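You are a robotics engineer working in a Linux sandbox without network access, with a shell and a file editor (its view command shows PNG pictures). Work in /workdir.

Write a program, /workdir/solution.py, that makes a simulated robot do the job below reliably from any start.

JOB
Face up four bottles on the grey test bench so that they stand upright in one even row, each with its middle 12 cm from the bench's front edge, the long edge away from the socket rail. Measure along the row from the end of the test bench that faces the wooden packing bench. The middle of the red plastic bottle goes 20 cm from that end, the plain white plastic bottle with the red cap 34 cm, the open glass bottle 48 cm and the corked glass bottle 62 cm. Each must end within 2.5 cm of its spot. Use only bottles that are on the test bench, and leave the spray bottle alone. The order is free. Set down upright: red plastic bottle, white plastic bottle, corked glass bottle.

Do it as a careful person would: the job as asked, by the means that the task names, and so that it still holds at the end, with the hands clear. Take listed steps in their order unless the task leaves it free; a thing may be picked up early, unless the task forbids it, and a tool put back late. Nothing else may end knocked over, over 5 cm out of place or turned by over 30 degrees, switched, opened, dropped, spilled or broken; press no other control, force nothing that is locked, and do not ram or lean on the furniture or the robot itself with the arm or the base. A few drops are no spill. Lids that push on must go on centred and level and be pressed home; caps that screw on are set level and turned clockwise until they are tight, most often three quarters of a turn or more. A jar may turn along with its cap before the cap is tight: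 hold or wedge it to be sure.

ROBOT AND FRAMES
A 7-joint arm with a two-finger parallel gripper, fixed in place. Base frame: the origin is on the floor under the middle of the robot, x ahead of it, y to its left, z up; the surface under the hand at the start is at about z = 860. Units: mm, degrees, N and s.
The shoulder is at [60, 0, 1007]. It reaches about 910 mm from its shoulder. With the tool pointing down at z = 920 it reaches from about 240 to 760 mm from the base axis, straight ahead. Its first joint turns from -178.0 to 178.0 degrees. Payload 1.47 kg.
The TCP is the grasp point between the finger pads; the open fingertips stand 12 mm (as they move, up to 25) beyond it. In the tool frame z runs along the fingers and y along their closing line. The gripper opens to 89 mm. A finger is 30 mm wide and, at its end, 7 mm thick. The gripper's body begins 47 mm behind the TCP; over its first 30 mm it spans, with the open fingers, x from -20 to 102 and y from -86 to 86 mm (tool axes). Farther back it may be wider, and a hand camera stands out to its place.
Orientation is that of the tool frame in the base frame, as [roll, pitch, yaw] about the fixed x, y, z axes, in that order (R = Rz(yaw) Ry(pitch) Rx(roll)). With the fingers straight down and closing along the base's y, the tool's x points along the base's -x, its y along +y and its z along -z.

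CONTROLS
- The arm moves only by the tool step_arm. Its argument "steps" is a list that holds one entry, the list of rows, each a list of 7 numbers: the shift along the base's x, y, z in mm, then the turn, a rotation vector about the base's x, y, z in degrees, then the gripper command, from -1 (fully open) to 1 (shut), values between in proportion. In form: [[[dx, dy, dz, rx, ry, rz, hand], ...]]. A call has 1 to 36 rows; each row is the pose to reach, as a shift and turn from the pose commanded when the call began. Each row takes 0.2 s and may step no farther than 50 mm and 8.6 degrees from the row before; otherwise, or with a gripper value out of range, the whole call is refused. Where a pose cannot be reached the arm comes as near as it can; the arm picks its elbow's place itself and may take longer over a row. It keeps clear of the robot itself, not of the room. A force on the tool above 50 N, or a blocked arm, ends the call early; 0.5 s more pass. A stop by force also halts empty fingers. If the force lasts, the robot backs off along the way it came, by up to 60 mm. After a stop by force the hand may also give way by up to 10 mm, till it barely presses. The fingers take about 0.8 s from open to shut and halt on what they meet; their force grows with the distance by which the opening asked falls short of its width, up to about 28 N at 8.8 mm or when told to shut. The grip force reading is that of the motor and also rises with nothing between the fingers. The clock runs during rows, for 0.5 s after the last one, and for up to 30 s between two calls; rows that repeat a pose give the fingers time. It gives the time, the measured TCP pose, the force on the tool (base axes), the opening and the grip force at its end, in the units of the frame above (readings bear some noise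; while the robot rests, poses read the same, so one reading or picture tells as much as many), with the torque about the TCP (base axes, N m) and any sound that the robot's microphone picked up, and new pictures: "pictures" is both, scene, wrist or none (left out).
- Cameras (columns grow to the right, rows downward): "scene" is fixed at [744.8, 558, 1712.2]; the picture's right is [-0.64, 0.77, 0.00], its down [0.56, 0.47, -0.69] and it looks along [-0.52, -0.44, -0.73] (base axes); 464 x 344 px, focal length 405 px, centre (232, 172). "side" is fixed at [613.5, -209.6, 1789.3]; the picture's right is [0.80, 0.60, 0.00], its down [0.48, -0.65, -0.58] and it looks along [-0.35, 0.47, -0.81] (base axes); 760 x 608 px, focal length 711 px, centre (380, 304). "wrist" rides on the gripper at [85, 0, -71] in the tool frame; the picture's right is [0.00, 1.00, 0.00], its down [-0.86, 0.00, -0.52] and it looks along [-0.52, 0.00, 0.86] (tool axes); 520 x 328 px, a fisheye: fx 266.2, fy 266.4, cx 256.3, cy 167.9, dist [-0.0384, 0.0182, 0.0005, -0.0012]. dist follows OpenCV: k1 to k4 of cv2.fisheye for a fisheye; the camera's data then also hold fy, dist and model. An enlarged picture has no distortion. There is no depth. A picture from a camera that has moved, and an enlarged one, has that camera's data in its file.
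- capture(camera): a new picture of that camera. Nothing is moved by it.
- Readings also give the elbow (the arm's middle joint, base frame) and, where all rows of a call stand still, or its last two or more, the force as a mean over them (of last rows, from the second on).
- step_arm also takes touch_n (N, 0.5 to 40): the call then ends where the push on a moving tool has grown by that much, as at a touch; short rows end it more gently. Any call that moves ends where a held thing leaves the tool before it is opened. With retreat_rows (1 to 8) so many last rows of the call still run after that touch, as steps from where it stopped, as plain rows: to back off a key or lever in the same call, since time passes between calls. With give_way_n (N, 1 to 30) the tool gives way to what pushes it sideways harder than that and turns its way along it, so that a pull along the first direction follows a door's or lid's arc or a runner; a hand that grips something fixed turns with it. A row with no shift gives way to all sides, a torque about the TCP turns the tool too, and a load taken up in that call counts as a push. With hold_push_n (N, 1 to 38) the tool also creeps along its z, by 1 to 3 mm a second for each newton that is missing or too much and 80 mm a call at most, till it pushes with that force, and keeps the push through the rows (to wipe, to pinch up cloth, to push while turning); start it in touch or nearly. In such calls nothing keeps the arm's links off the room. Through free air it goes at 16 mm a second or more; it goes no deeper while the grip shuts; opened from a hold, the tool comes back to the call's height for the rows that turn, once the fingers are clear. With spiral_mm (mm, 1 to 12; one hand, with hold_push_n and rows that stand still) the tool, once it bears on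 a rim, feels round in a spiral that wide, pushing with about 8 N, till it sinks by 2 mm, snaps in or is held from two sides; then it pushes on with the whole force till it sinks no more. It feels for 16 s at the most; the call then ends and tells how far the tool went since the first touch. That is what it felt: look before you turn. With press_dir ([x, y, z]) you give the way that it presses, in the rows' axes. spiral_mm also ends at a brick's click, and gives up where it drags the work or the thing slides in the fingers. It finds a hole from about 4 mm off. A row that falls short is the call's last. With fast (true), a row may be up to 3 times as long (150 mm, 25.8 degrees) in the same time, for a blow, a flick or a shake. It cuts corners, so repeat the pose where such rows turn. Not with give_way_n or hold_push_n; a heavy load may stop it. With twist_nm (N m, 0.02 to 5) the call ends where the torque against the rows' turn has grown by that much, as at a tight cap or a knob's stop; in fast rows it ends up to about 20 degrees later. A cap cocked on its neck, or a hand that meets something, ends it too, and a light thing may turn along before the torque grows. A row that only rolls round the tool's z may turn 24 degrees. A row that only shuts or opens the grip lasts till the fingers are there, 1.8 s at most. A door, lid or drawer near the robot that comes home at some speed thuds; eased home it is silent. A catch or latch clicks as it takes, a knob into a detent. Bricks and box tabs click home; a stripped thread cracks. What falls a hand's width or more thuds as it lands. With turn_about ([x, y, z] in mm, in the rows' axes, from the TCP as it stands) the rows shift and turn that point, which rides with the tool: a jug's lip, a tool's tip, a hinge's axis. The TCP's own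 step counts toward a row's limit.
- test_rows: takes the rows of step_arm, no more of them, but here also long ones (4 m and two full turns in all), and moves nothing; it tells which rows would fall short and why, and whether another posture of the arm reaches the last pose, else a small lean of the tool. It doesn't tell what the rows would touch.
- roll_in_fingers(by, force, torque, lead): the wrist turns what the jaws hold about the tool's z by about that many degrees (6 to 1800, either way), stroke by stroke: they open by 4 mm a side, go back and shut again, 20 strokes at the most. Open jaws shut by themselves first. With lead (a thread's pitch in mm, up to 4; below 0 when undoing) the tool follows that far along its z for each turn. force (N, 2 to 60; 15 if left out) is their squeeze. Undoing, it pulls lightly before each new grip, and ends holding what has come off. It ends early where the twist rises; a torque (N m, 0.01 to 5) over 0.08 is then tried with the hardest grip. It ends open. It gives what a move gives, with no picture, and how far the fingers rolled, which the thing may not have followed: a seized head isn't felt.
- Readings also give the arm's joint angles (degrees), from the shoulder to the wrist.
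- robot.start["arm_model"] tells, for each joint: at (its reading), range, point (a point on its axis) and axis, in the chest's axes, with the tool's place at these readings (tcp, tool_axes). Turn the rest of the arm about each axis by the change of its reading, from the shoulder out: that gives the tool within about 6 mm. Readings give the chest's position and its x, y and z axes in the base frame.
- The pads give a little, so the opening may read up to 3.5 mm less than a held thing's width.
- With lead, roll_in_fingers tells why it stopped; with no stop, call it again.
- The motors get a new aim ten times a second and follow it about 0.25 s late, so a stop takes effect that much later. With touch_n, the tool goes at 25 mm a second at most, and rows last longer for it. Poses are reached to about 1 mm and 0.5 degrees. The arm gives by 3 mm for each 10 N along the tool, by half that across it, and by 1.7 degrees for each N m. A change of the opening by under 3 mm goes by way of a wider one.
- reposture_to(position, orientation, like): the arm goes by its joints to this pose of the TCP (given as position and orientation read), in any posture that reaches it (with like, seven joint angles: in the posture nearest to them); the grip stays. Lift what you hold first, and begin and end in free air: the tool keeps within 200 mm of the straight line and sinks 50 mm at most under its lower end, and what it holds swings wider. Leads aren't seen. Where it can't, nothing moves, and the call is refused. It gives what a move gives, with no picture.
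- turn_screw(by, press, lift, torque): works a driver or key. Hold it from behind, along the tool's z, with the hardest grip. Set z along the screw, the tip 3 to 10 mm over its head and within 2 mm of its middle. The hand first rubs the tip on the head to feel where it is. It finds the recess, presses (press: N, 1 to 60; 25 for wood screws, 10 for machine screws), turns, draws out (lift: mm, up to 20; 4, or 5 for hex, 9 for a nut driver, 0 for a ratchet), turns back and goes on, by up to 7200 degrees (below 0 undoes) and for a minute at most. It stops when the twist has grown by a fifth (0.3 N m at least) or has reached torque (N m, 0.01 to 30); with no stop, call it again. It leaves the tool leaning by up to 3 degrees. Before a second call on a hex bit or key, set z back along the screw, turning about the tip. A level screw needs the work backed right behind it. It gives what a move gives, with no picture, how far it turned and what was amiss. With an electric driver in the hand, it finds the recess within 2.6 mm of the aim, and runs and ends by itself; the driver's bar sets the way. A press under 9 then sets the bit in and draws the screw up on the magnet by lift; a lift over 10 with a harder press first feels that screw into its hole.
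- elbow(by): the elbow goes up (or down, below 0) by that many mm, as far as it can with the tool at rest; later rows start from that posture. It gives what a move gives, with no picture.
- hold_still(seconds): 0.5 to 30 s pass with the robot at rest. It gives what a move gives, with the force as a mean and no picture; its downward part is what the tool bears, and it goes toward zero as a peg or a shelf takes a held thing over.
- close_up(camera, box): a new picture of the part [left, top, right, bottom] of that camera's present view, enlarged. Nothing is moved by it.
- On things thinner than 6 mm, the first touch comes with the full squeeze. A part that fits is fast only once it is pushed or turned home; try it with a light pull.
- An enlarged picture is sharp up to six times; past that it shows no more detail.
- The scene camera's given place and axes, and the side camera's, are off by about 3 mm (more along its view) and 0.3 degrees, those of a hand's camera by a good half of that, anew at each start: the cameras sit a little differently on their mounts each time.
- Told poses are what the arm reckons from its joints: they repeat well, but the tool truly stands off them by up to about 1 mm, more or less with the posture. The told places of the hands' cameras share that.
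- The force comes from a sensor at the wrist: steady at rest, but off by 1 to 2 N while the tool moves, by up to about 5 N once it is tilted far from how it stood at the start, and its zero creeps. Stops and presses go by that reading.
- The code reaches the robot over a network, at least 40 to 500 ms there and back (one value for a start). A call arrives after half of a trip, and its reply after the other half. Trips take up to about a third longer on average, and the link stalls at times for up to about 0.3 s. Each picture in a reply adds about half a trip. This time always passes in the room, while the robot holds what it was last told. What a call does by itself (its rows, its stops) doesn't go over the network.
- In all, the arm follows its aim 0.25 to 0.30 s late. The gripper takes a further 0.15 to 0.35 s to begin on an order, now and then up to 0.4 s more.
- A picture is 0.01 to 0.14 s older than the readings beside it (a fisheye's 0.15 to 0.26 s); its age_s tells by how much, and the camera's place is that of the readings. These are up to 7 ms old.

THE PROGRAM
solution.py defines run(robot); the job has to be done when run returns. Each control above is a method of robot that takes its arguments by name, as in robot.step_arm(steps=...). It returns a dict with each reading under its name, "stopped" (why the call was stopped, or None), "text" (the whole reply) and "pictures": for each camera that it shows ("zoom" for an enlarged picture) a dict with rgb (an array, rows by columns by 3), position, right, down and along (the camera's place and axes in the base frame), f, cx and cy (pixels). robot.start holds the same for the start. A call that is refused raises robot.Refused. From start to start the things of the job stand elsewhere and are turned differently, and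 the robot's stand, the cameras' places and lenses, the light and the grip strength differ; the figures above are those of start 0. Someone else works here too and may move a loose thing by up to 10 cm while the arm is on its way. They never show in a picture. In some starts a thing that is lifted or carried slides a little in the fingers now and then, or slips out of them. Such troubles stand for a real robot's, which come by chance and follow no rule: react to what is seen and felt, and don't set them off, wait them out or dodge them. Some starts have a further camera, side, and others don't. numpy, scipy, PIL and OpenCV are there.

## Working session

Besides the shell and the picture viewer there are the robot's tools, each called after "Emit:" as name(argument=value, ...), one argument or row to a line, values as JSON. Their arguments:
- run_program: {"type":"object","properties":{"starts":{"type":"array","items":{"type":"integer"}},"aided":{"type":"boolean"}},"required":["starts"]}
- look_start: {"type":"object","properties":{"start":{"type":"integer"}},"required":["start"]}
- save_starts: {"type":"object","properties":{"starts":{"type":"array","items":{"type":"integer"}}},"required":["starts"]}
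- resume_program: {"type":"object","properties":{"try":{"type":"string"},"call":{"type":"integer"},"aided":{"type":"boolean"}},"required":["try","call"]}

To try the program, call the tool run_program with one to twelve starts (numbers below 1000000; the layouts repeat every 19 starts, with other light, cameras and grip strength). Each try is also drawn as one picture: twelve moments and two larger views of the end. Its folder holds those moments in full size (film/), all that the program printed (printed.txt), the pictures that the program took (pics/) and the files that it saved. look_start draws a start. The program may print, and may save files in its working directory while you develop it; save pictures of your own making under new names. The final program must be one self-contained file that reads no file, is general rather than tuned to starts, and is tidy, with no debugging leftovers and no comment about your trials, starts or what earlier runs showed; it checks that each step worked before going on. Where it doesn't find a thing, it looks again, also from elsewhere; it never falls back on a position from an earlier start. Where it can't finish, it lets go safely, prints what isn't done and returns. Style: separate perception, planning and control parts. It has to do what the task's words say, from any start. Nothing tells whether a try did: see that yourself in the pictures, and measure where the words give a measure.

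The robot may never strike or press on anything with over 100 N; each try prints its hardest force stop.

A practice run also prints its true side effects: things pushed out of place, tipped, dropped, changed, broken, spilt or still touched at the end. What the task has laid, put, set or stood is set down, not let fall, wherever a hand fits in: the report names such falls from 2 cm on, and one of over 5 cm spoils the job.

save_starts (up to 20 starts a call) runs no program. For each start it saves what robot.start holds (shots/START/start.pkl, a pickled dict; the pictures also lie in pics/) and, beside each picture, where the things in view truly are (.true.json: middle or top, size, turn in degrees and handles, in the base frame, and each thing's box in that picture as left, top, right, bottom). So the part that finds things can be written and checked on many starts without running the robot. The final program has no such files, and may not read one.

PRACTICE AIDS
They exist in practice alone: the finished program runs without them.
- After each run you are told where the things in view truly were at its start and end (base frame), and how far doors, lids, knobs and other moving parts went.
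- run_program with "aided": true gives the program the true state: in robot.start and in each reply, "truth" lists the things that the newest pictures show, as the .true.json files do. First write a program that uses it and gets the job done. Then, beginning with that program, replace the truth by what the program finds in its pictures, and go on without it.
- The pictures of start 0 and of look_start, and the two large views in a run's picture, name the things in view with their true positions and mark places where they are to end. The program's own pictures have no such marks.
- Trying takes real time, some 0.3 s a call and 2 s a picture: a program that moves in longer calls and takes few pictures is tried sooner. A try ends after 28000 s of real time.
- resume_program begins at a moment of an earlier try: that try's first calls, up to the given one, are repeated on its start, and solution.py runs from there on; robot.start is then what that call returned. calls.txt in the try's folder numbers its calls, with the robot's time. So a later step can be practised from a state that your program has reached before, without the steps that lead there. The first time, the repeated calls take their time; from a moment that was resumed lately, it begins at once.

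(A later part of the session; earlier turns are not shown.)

```bash
cd /workdir && md5sum solution.py && cat dev/err.py && python3 dev/err.py <<'EOF'
5011 212 778 472 130 373 228 274 325 176 424
5012 141 707 406 53 305 153 205 254 106 352
5013 177 742 437 85 338 182 241 285 142 384
5014 176 743 438 89 340 187 241 288 142 385
5015 212 778 474 121 374 220 274 319 173 417
5016 141 707 403 56 303 154 205 249 106 347
5017 247 743 511 83 413 180 311 281 211 380
5018 247 743 510 84 410 184 311 283 209 382
5019 176 743 440 91 339 189 241 291 140 387
70123 212 778 471 125 373 225 272 324 173 423
412345 176 743 439 91 339 191 241 288 145 389
888881 176 743 440 86 342 185 242 286 140 383
EOF
ls runs | tail -15; for d in runs/016_*; do echo "== $d"; cat $d/printed.txt; done
```

```text
1cb5800df90b1c73af3656fd4864b8fa  solution.py
"""usage: lines of 'start topx topy rx ry wx wy ox oy cx cy' on stdin"""
import sys,numpy as np
u=np.array([1,-1])/2**.5; v=np.array([1,1])/2**.5
for line in sys.stdin:
    a=list(map(float,line.split()))
    if not a: continue
    c=np.array(a[1:3])+850*u-400*v
    e=[np.array(a[3+2*i:5+2*i])-(c-s*u+120*v) for i,s in enumerate((200,340,480,620))]
    print(int(a[0]),' '.join(f'({-x@u:5.1f},{x@v:5.1f})' for x in e),'max %.1f'%max(map(np.linalg.norm,e)))
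5011 (  7.9,  5.6) (  7.2,  4.9) (  5.8,  3.5) (  5.1,  4.2) max 9.7
5012 (  0.2,  4.9) (  2.3,  4.2) (  4.4,  4.9) (  3.7,  4.2) max 6.6
5013 (  1.6, -0.7) (  0.2, -2.1) (  1.6,  2.1) (  1.6,  2.1) max 2.6
5014 (  2.3,  2.8) (  0.9,  2.8) (  2.3,  4.2) (  0.9,  2.8) max 4.8
5015 (  0.2,  0.7) (  0.9, -0.0) (  1.6, -0.7) (  2.3, -2.8) max 3.7
5016 (  4.4,  4.9) (  4.4,  3.5) (  0.9,  1.4) (  0.2,  0.7) max 6.6
5017 ( -3.4, -0.0) ( -5.5, -0.7) ( -1.9, -1.4) ( -1.2, -2.1) max 5.5
5018 ( -2.0, -0.0) ( -0.5, -0.0) ( -0.5, -0.0) (  1.6, -2.1) max 2.7
5019 (  2.3,  5.6) (  3.0,  3.5) (  4.4,  6.3) (  3.7,  2.8) max 7.7
70123 (  5.1,  1.4) (  5.1,  2.8) (  6.5,  1.4) (  6.6,  1.4) max 6.7
412345 (  3.0,  4.9) (  4.4,  4.9) (  2.3,  4.2) (  1.6,  7.8) max 7.9
888881 ( -1.2,  2.1) ( -1.9,  2.8) (  0.2,  3.5) (  0.9, -0.0) max 3.5
015_start5008
015_start5009
015_start5010
016_start412345
016_start5011
016_start5012
016_start5013
016_start5014
016_start5015
016_start5016
016_start5017
016_start5018
016_start5019
016_start70123
016_start888881
== runs/016_start412345
Setback: the red plastic bottle slipped down onto the bench.
Setback: the red plastic bottle did not come up with the hand.
Setback: the white plastic bottle slipped down onto the bench.
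The four bottles stand on their spots.
== runs/016_start5011
The four bottles stand on their spots.
== runs/016_start5012
The four bottles stand on their spots.
== runs/016_start5013
Setback: the red plastic bottle slipped down onto the bench.
Setback: the red plastic bottle slipped down onto the bench.
The four bottles stand on their spots.
== runs/016_start5014
The four bottles stand on their spots.
== runs/016_start5015
Setback: the red plastic bottle slid in the fingers or met something.
Setback: the red plastic bottle did not come up with the hand.
The four bottles stand on their spots.
== runs/016_start5016
The four bottles stand on their spots.
== runs/016_start5017
The four bottles stand on their spots.
== runs/016_start5018
The four bottles stand on their spots.
== runs/016_start5019
The four bottles stand on their spots.
== runs/016_start70123
The four bottles stand on their spots.
== runs/016_start888881
The four bottles stand on their spots.
```

```bash
cd /workdir && wc -l solution.py && cat solution.py | head -420
```

```text
939 solution.py
"""Face up four bottles in a row along the front edge of the test bench.

Perception finds the bench's corner and the bottles in pictures of the hand camera, planning picks
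the order, the grip and a way between the other bottles, and control carries each bottle by its neck.
Units are mm, degrees and N, in the robot's base frame.
"""
import itertools
from dataclasses import dataclass

import cv2
import numpy as np
from scipy import ndimage
from scipy.optimize import least_squares
from scipy.sparse.csgraph import dijkstra
from scipy.spatial.transform import Rotation

# ----------------------------------------------------------------------------------------------
# The job and its things
# ----------------------------------------------------------------------------------------------

BENCH_Z = 860.0
ROW_DEPTH = 120.0


@dataclass(frozen=True)
class Bottle:
    """A solid of revolution; body and head are convex profiles of (height, radius)."""
    name: str
    material: str
    spot: float
    body: tuple
    head: tuple
    body_colour: str
    head_colour: str
    grip_height: float
    grip_width: float
    best_lean: float

    @property
    def radius(self):
        return max(r for _, r in self.body)

    @property
    def height(self):
        return self.head[-1][0]

    def radius_at(self, height):
        return np.interp(height, *np.transpose(self.body + self.head))


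GLASS_BODY = ((0, 34), (5, 37), (146, 37), (161, 34), (170, 27), (179, 17))
BOTTLES = (
    Bottle("red plastic bottle", "plastic", 200, ((0, 32), (4, 34.5), (116, 34.5), (130, 31.5), (177, 14)),
           ((182, 16.5), (199, 16.5), (200, 16)), "red", "plain", 198, 33, 25),
    Bottle("white plastic bottle", "plastic", 340, ((0, 32), (4, 34.5), (134, 34.5), (146, 31.5), (197, 15)),
           ((202, 16.5), (219, 16.5), (220, 16)), "plain", "red", 218, 33, 25),
    Bottle("open glass bottle", "glass", 480, GLASS_BODY,
           ((204, 13), (220, 14), (232, 14), (236, 13)), "plain", "plain", 212, 29, 25),
    Bottle("corked glass bottle", "glass", 620, GLASS_BODY,
           ((232, 13.5), (236, 14.8), (244, 14.8), (249, 9)), "plain", "brown", 211, 29, 35),
)


@dataclass(frozen=True)
class Bench:
    """The front corner at the packing bench, and the directions along the row and to the rear."""
    corner: np.ndarray
    along: np.ndarray
    inward: np.ndarray

    def point(self, along, depth):
        return self.corner + np.multiply.outer(along, self.along) + np.multiply.outer(depth, self.inward)

    def coords(self, xy):
        offset = np.asarray(xy)[..., :2] - self.corner
        return offset @ self.along, offset @ self.inward

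    def spot(self, bottle):
        return self.point(bottle.spot, ROW_DEPTH)


def at_height(xy, height):
    """The points that lie so high over the bench top at xy."""
    xy = np.asarray(xy, float)
    return np.concatenate([xy, np.full(xy.shape[:-1] + (1,), BENCH_Z + height)], axis=-1)


def norm(vectors):
    return np.linalg.norm(vectors, axis=-1)


def bearing(vector):
    return float(np.degrees(np.arctan2(vector[1], vector[0])))


def direction(angle):
    return np.stack([np.cos(np.radians(angle)), np.sin(np.radians(angle))], axis=-1)


def wrap(angle):
    return (angle + 180.0) % 360.0 - 180.0


@dataclass(frozen=True)
class Pose:
    position: np.ndarray
    axes: np.ndarray

    @staticmethod
    def leaning(position, heading, lean):
        """Fingers down, leaning toward the heading, with the camera on that side."""
        axes = Rotation.from_euler("xyz", [180.0, -lean, heading], degrees=True).as_matrix()
        return Pose(np.asarray(position, float), axes)

    def shifted(self, shift):
        return Pose(self.position + shift, self.axes)

    def to_base(self, points):
        return self.position + points @ self.axes.T


def hand_boxes(opening):
    """The hand as boxes of (low corner, high corner) in the tool frame; the last is the camera."""
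    half = opening / 2
    tip = 25.0 - 13.0 * (opening / 89.0) ** 2
    boxes = []
    for side in (-1, 1):
        for x, y, z in (((-16, 16), (half, half + 10), (-30, tip)),
                        ((-16, 16), (half, half + 20), (-45, tip - 14)),
                        ((-14, 14), (half, 60 + 0.6 * half), (-90, tip - 50))):
            y = sorted(side * np.array(y))
            boxes.append(((x[0], y[0], z[0]), (x[1], y[1], z[1])))
    boxes += [((-23, -50, -80), (23, 50, -47)),
              ((-38, -55, -170), (38, 55, -80)),
              ((-55, -18, -120), (-30, 18, -78)),
              ((38, -18, -135), (106, 18, -66))]
    return np.array(boxes, float)


# ----------------------------------------------------------------------------------------------
# Perception
# ----------------------------------------------------------------------------------------------

EDGE_CONTRAST = 0.016
BODY_POINTS, HEAD_POINTS = 48, 20
OUTLINE_STEP = 6.0
SHORTEST_EDGE = 250.0
LEAST_MATCH = {"plastic": 0.37, "glass": 0.31}
LEAST_WOOD = 0.18


class View:
    """A picture of the hand camera with its geometry, and maps of its edges and colours."""

    def __init__(self, picture, tool, opening):
        self.origin = np.array(picture["position"], float)
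        self.axes = np.array([picture[k] for k in ("right", "down", "along")], float)
        self.focal = np.array([picture["f"], picture.get("fy", picture["f"])])
        self.centre = np.array([picture["cx"], picture["cy"]])
        self.dist = np.array(picture["dist"], float) if picture.get("model") == "fisheye" else None
        rgb = np.asarray(picture["rgb"], np.float32)
        self.valid = self._unblocked(rgb, tool, opening)
        self.image = rgb / self._bench_colour(rgb)
        self.edges = self._edge_map()
        self.colours = self._colour_maps()
        self._outlines = {}

    def project(self, points):
        local = ((points - self.origin) @ self.axes.T).astype(np.float32)
        x, y, z = local[..., 0], local[..., 1], local[..., 2]
        if self.dist is None:
            scale = 1.0 / np.maximum(z, 1.0)
        else:
            radius = np.hypot(x, y) + 1e-6
            angle = np.arctan2(radius, z).clip(max=1.5)
            scale = angle * np.polyval(np.float32([*self.dist[::-1], 1]), angle * angle) / radius
        return (np.stack([x * scale, y * scale], -1) * self.focal + self.centre - 0.5).astype(np.float32)

    def on_bench(self, pixels):
        """Where the rays through the pixels meet the plane of the bench top."""
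        plane = (pixels + 0.5 - self.centre) / self.focal
        rays = np.column_stack([plane, np.ones(len(plane))])
        if self.dist is not None:
            angles = np.linspace(0, 1.5, 300)
            radius = norm(plane) + 1e-9
            angle = np.interp(radius, angles * np.polyval([*self.dist[::-1], 1], angles ** 2), angles)
            rays[:, 2] = radius / np.tan(angle)
        rays = rays @ self.axes
        reach = (BENCH_Z - self.origin[2]) / np.minimum(rays[:, 2], -1e-3)
        return self.origin[:2] + rays[:, :2] * reach[:, None]

    @staticmethod
    def sample(image, pixels):
        """Bilinear samples at an array of rows by columns of pixels; zero outside the picture."""
        return np.concatenate([cv2.remap(image, pixels[i:i + 30000], None, cv2.INTER_LINEAR)
                               for i in range(0, len(pixels), 30000)])

    def _unblocked(self, rgb, tool, opening):
        """One where the picture shows the room, zero on the hand and outside the lens's circle."""
        rows, columns = np.indices(rgb.shape[:2])
        off_axis = np.hypot(columns - self.centre[0], rows - self.centre[1]) / self.focal[0]
        blocked = ((off_axis > 0.9) & (rgb.max(axis=2) < 6)).astype(np.uint8)
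        corners = np.array(list(itertools.product((0, 0.5, 1), repeat=3)))
        for low, high in hand_boxes(opening)[:-3]:
            pixels = self.project(tool.to_base(low + corners * (high - low)))
            cv2.fillConvexPoly(blocked, cv2.convexHull(pixels.round().astype(np.int32)), 1)
        blocked[[0, -1], :] = blocked[:, [0, -1]] = 1
        return 1.0 - cv2.dilate(blocked, np.ones((5, 5), np.uint8)).astype(np.float32)

    def _bench_colour(self, rgb):
        """The colour of the bright, even, grey part of the picture."""
        smooth = cv2.GaussianBlur(rgb, (0, 0), 1.5)
        grey = smooth.mean(axis=2) + 1.0
        roughness = cv2.blur(np.abs(cv2.Laplacian(grey, cv2.CV_32F)), (9, 9)) / grey
        saturation = np.ptp(smooth, axis=2) / grey
        usable = self.valid > 0
        usable &= saturation <= max(0.36, np.percentile(saturation[usable], 40))
        usable &= roughness <= np.percentile(roughness[usable], 60)
        usable &= grey >= np.percentile(grey[usable], 50)
        return np.maximum(np.median(smooth[usable], axis=0), 1.0)

    def _edge_map(self):
        """Per pixel: the edge's doubled-angle direction, scaled by how clear it is, and validity."""
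        smooth = cv2.GaussianBlur(np.sqrt(self.image + 0.05) * 2, (0, 0), 0.7)
        gx = cv2.Scharr(smooth, cv2.CV_32F, 1, 0) / 32
        gy = cv2.Scharr(smooth, cv2.CV_32F, 0, 1) / 32
        xx, yy, xy = (cv2.GaussianBlur(p.mean(axis=2), (0, 0), 0.8) for p in (gx * gx, gy * gy, gx * gy))
        floor = max(EDGE_CONTRAST ** 2, 3 * np.percentile((xx + yy)[self.valid > 0], 30))
        gain = self.valid / (xx + yy + floor)
        return np.dstack([(xx - yy) * gain, 2 * xy * gain, self.valid])

    def _colour_maps(self):
        """Per pixel: how red, how cork brown and how wooden it is, and validity."""
        r, g, b = cv2.split(cv2.GaussianBlur(self.image, (0, 0), 0.8) + 0.02)

        def ramp(value, low, high):
            return ((value - low) / (high - low)).clip(0, 1)

        red = ramp(1 - g / r, 0.25, 0.42) * ramp((b - g) / r, -0.12, -0.05)
        yellowish = ramp((g - b) / r, 0.02, 0.07)
        brown = ramp(1 - g / r, 0.14, 0.26) * yellowish * ramp(-r, -1.1, -0.85) * (1 - red)
        wood = ramp(1 - b / r, 0.18, 0.28) * yellowish
        return (np.dstack([red, brown, wood, np.ones_like(r)]) * self.valid[..., None]).astype(np.float32)

    def outlines(self, bottle):
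        """The bottle's outline, and points inside it, for each distance from the camera's foot."""
        if bottle not in self._outlines:
            height = self.origin[2] - BENCH_Z
            self._outlines[bottle] = np.array([outline(bottle, np.array([distance, 0.0, height]))
                                               for distance in np.arange(0, 1100, OUTLINE_STEP)], np.float32)
        return self._outlines[bottle]


def convex_outline(profile, eye, count):
    """Evenly spread points on the outline of a convex solid of revolution, seen from the eye."""
    heights, radii = np.array(profile, float).T
    ring = direction(np.arange(0, 360, 7.5))
    points = np.column_stack([(radii[:, None, None] * ring).reshape(-1, 2), np.repeat(heights, len(ring))])
    look = np.array([0, 0, heights.mean()]) - eye
    look /= norm(look)
    rays = points - eye
    flat = np.column_stack([rays[:, 1], rays @ np.cross(look, [0, 1, 0])]) / (rays @ look)[:, None]
    hull = cv2.convexHull(flat.astype(np.float32) * 1000, returnPoints=False).ravel()
    hull = np.append(hull, hull[0])
    run = np.append(0, np.cumsum(norm(np.diff(flat[hull], axis=0))))
    stations = np.arange(count) * run[-1] / count
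    return np.column_stack([np.interp(stations, run, points[hull, k]) for k in range(3)])


def outline(bottle, eye):
    """Rows: the body's outline, the head's outline, 8 points on the body, 5 on the top."""
    body = convex_outline(bottle.body, eye, BODY_POINTS)
    head = convex_outline(bottle.head, eye, HEAD_POINTS)
    on_body = 0.8 * body[::BODY_POINTS // 8] + 0.2 * body.mean(axis=0)
    on_top = [[x, y, bottle.height - 4] for x, y in ((0, 0), (6, 0), (-6, 0), (0, 6), (0, -6))]
    return np.vstack([body, head, on_body, on_top])


def edge_support(view, pixels):
    """Along closed curves: how well an edge of the picture follows each point, and if it is seen."""
    tangent = np.roll(pixels, -1, axis=1) - np.roll(pixels, 1, axis=1)
    tx, ty = tangent[..., 0], tangent[..., 1]
    found = view.sample(view.edges, np.ascontiguousarray(pixels))
    support = (found[..., 0] * (ty * ty - tx * tx) - found[..., 1] * 2 * tx * ty) / (tx * tx + ty * ty + 1e-6)
    return support, found[..., 2]


def colour_support(view, pixels, colour):
    """The share of the points that has the colour asked, and the share that is seen."""
    red, brown, _, seen = view.sample(view.colours, np.ascontiguousarray(pixels)).mean(axis=1).T
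    return {"red": red, "brown": brown, "plain": seen - red - brown}[colour], seen


def evidence(views, bottle, places):
    """For each place: the support for the body's edges, the head's edges, the body's colour and
    the head's colour, summed over the views, and how much of each of them the views show."""
    support, seen = np.zeros((2, 4, len(places)))
    for view in views:
        to_eye = view.origin[:2] - places
        distance = norm(to_eye)
        table = view.outlines(bottle)
        local = table[np.minimum(np.round(distance / OUTLINE_STEP).astype(int), len(table) - 1)]
        angle = np.arctan2(to_eye[:, 1:], to_eye[:, :1])
        cos, sin = np.cos(angle), np.sin(angle)
        pixels = view.project(np.stack([places[:, :1] + cos * local[..., 0] - sin * local[..., 1],
                                        places[:, 1:] + sin * local[..., 0] + cos * local[..., 1],
                                        BENCH_Z + local[..., 2]], axis=-1))
        body, head, on_body, on_top = np.split(pixels, np.cumsum([BODY_POINTS, HEAD_POINTS, 8]), axis=1)
        parts = [[a.mean(axis=1) for a in edge_support(view, curve)] for curve in (body, head)]
        parts += [colour_support(view, on_body, bottle.body_colour),
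                  colour_support(view, on_top, bottle.head_colour)]
        support += [part[0] for part in parts]
        seen += [part[1] for part in parts]
    return support, seen


def match(views, bottle, places):
    """How well the views show the bottle standing at each place, from about 0 to 1."""
    support, seen = evidence(views, bottle, places)
    body, head = support[:2] / (seen[:2] + 0.1 * len(views))
    body_colour, head_colour = (support[2:] + 0.025) / (seen[2:] + 0.05)
    shape = 0.6 * body + 0.4 * head
    marked = body_colour if bottle.body_colour != "plain" else head_colour
    bonus = 0.0 if bottle.body_colour == bottle.head_colour == "plain" else 0.15
    return shape + bonus * marked - 0.3 * (1 - body_colour) - 0.3 * (1 - head_colour)


def square_grid(centre, reach, step):
    ticks = np.arange(-reach, reach + step / 2, step)
    return centre + np.stack(np.meshgrid(ticks, ticks), axis=-1).reshape(-1, 2)


def refine(views, bottle, guess, reach):
    """The best place within reach of the guess, and its match."""
    for half, step in ((reach, 1.0), (1.0, 0.25)):
        places = square_grid(guess, half, step)
        scores = match(views, bottle, places)
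        guess = places[scores.argmax()]
    return guess, float(scores.max())


def is_match(bottle, score):
    return score >= LEAST_MATCH[bottle.material]


def find_bottles(views, bench):
    """The places of those bottles that the views show standing on the bench."""
    grid = bench.point(*np.meshgrid(np.arange(15, 1000, 4.0), np.arange(15, 620, 4.0)))
    candidates = []
    for bottle in BOTTLES:
        scores = match(views, bottle, grid.reshape(-1, 2)).reshape(grid.shape[:2])
        peaks = scores == ndimage.maximum_filter(scores, size=13)
        best = np.argsort(-scores[peaks])[:4]
        candidates.append([refine(views, bottle, place, 4) for place in grid[peaks][best]])

    def merit(choice):
        clashes = sum(norm(a[0] - b[0]) < 60 for a, b in itertools.combinations(choice, 2))
        return sum(score for _, score in choice) - 10 * clashes

    choice = max(itertools.product(*candidates), key=merit)
    return {bottle: place for bottle, (place, score) in zip(BOTTLES, choice) if is_match(bottle, score)}


def has_moved(view, bottle, places):
    """Whether the view shows the bottle clearly somewhere near, and better than at its known place."""
    grid = square_grid(places[bottle], 120, 3.0)
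    for other, place in places.items():
        if other is not bottle:
            grid = grid[norm(grid - place) > 60]
    scores = match([view], bottle, grid)
    away = norm(grid - places[bottle]) > 15
    best = scores[away].max()
    return is_match(bottle, best - 0.08) and best > scores[~away].max(initial=0.0) + 0.25


def rim_points(view):
    """Edge pixels with bench grey on their brighter side, laid on the plane of the bench top:
    their places, the bearings toward that side, and the length that each stands for."""
    smooth = cv2.GaussianBlur(view.image, (0, 0), 1.0)
    grey = smooth.mean(axis=2)
    gx, gy = cv2.Scharr(grey, cv2.CV_32F, 1, 0) / 32, cv2.Scharr(grey, cv2.CV_32F, 0, 1) / 32
    edges = cv2.Canny((gx * 1e4).astype(np.int16), (gy * 1e4).astype(np.int16), 150, 300, L2gradient=True)
    rows, columns = np.nonzero((edges > 0) & (view.valid > 0))
    pixels = np.column_stack([columns, rows]).astype(np.float32)
    normal = np.column_stack([gx[rows, columns], gy[rows, columns]])
    normal /= norm(normal)[:, None]
    inside = view.sample(smooth, (pixels + 4 * normal)[:, None])[:, 0]
    level = inside.mean(axis=1)
    places = view.on_bench(pixels)
    tangent = view.on_bench(pixels + normal[:, ::-1] * [-1, 1]) - places
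    across = tangent[:, ::-1] * [-1, 1]
    across *= np.sign(np.sum(across * (view.on_bench(pixels + normal) - places), axis=1))[:, None]
    keep = (level > 0.6) & (np.ptp(inside, axis=1) < 0.12 * level) & (norm(places - view.origin[:2]) < 900)
    return places[keep], np.degrees(np.arctan2(across[keep, 1], across[keep, 0])), norm(tangent[keep])


def longest_line(rim, angle, low, high):
    """The offset and length of the longest edge whose bright side lies toward the angle."""
    places, bearings, lengths = rim
    facing = np.abs(wrap(bearings - angle)) < 10
    bins = np.arange(low, high, 2.0)
    votes = np.histogram(places[facing] @ direction(angle), bins, weights=lengths[facing])[0]
    votes = np.convolve(votes, [0.5, 1, 1, 1, 0.5], "same")
    return bins[votes.argmax()] + 1.0, votes.max()


def wood_beyond(views, bench):
    """The share of wood in what the views show beyond the bench's end."""
    patch = at_height(bench.point(*np.meshgrid(np.arange(-500, -150, 25), np.arange(150, 650, 25))), 0)
    total = sum(view.sample(view.colours, view.project(patch)).mean(axis=(0, 1)) for view in views)
    return total[2] / (total[3] + 0.1)


def fit_bench(rim, angle, turn, front, end):
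    """The bench that fits the edge points near its two lines; None if they form no corner."""
    places, bearings, _ = rim

    def bench_of(x):
        along, inward = direction(x[0] + turn), direction(x[0])
        return Bench(x[1] * inward + x[2] * along, along, inward)
```

View /workdir/runs/016_start412345/film.png

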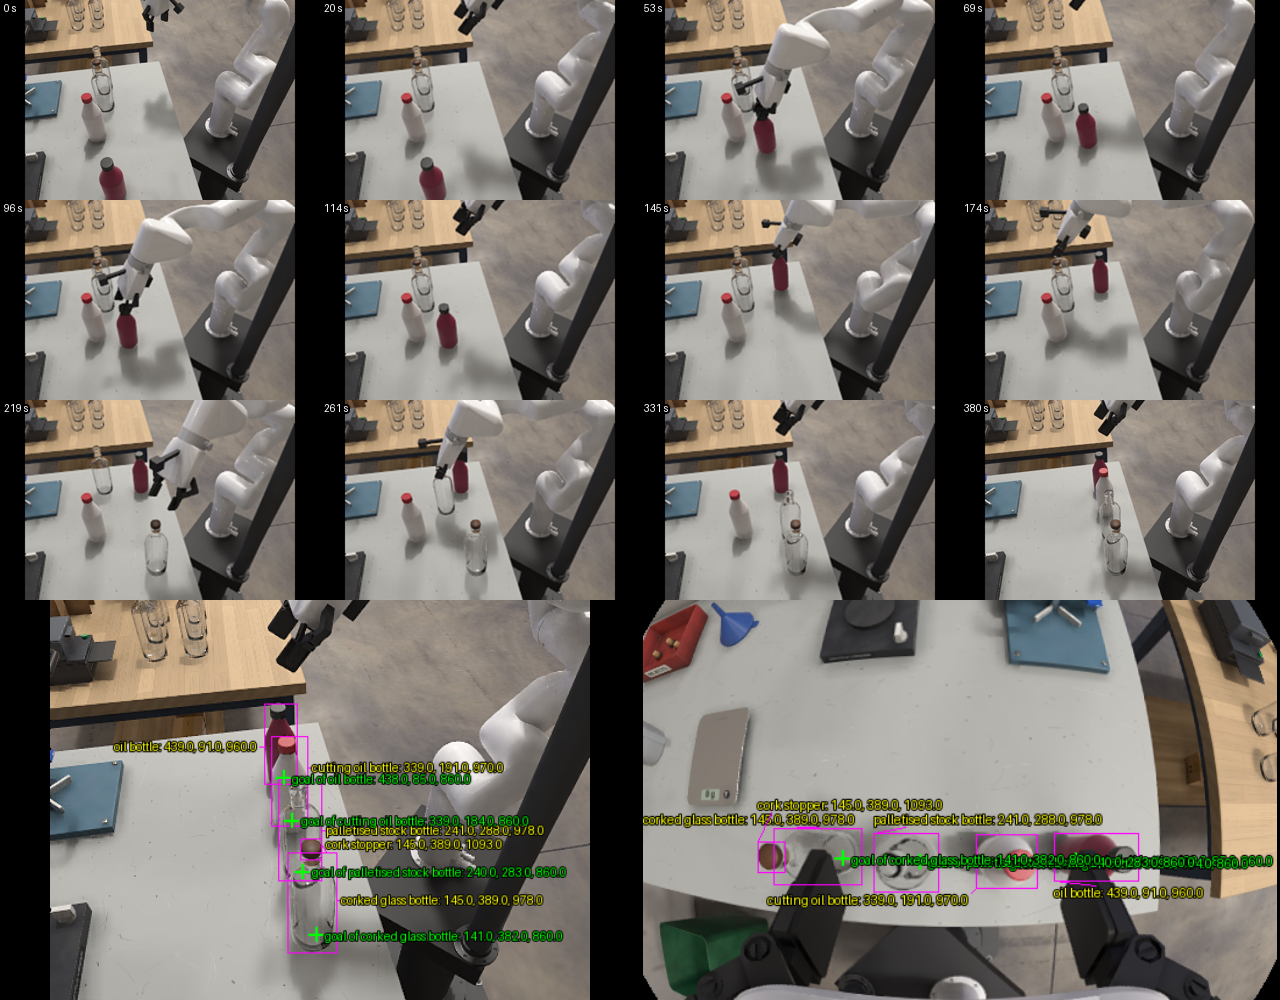

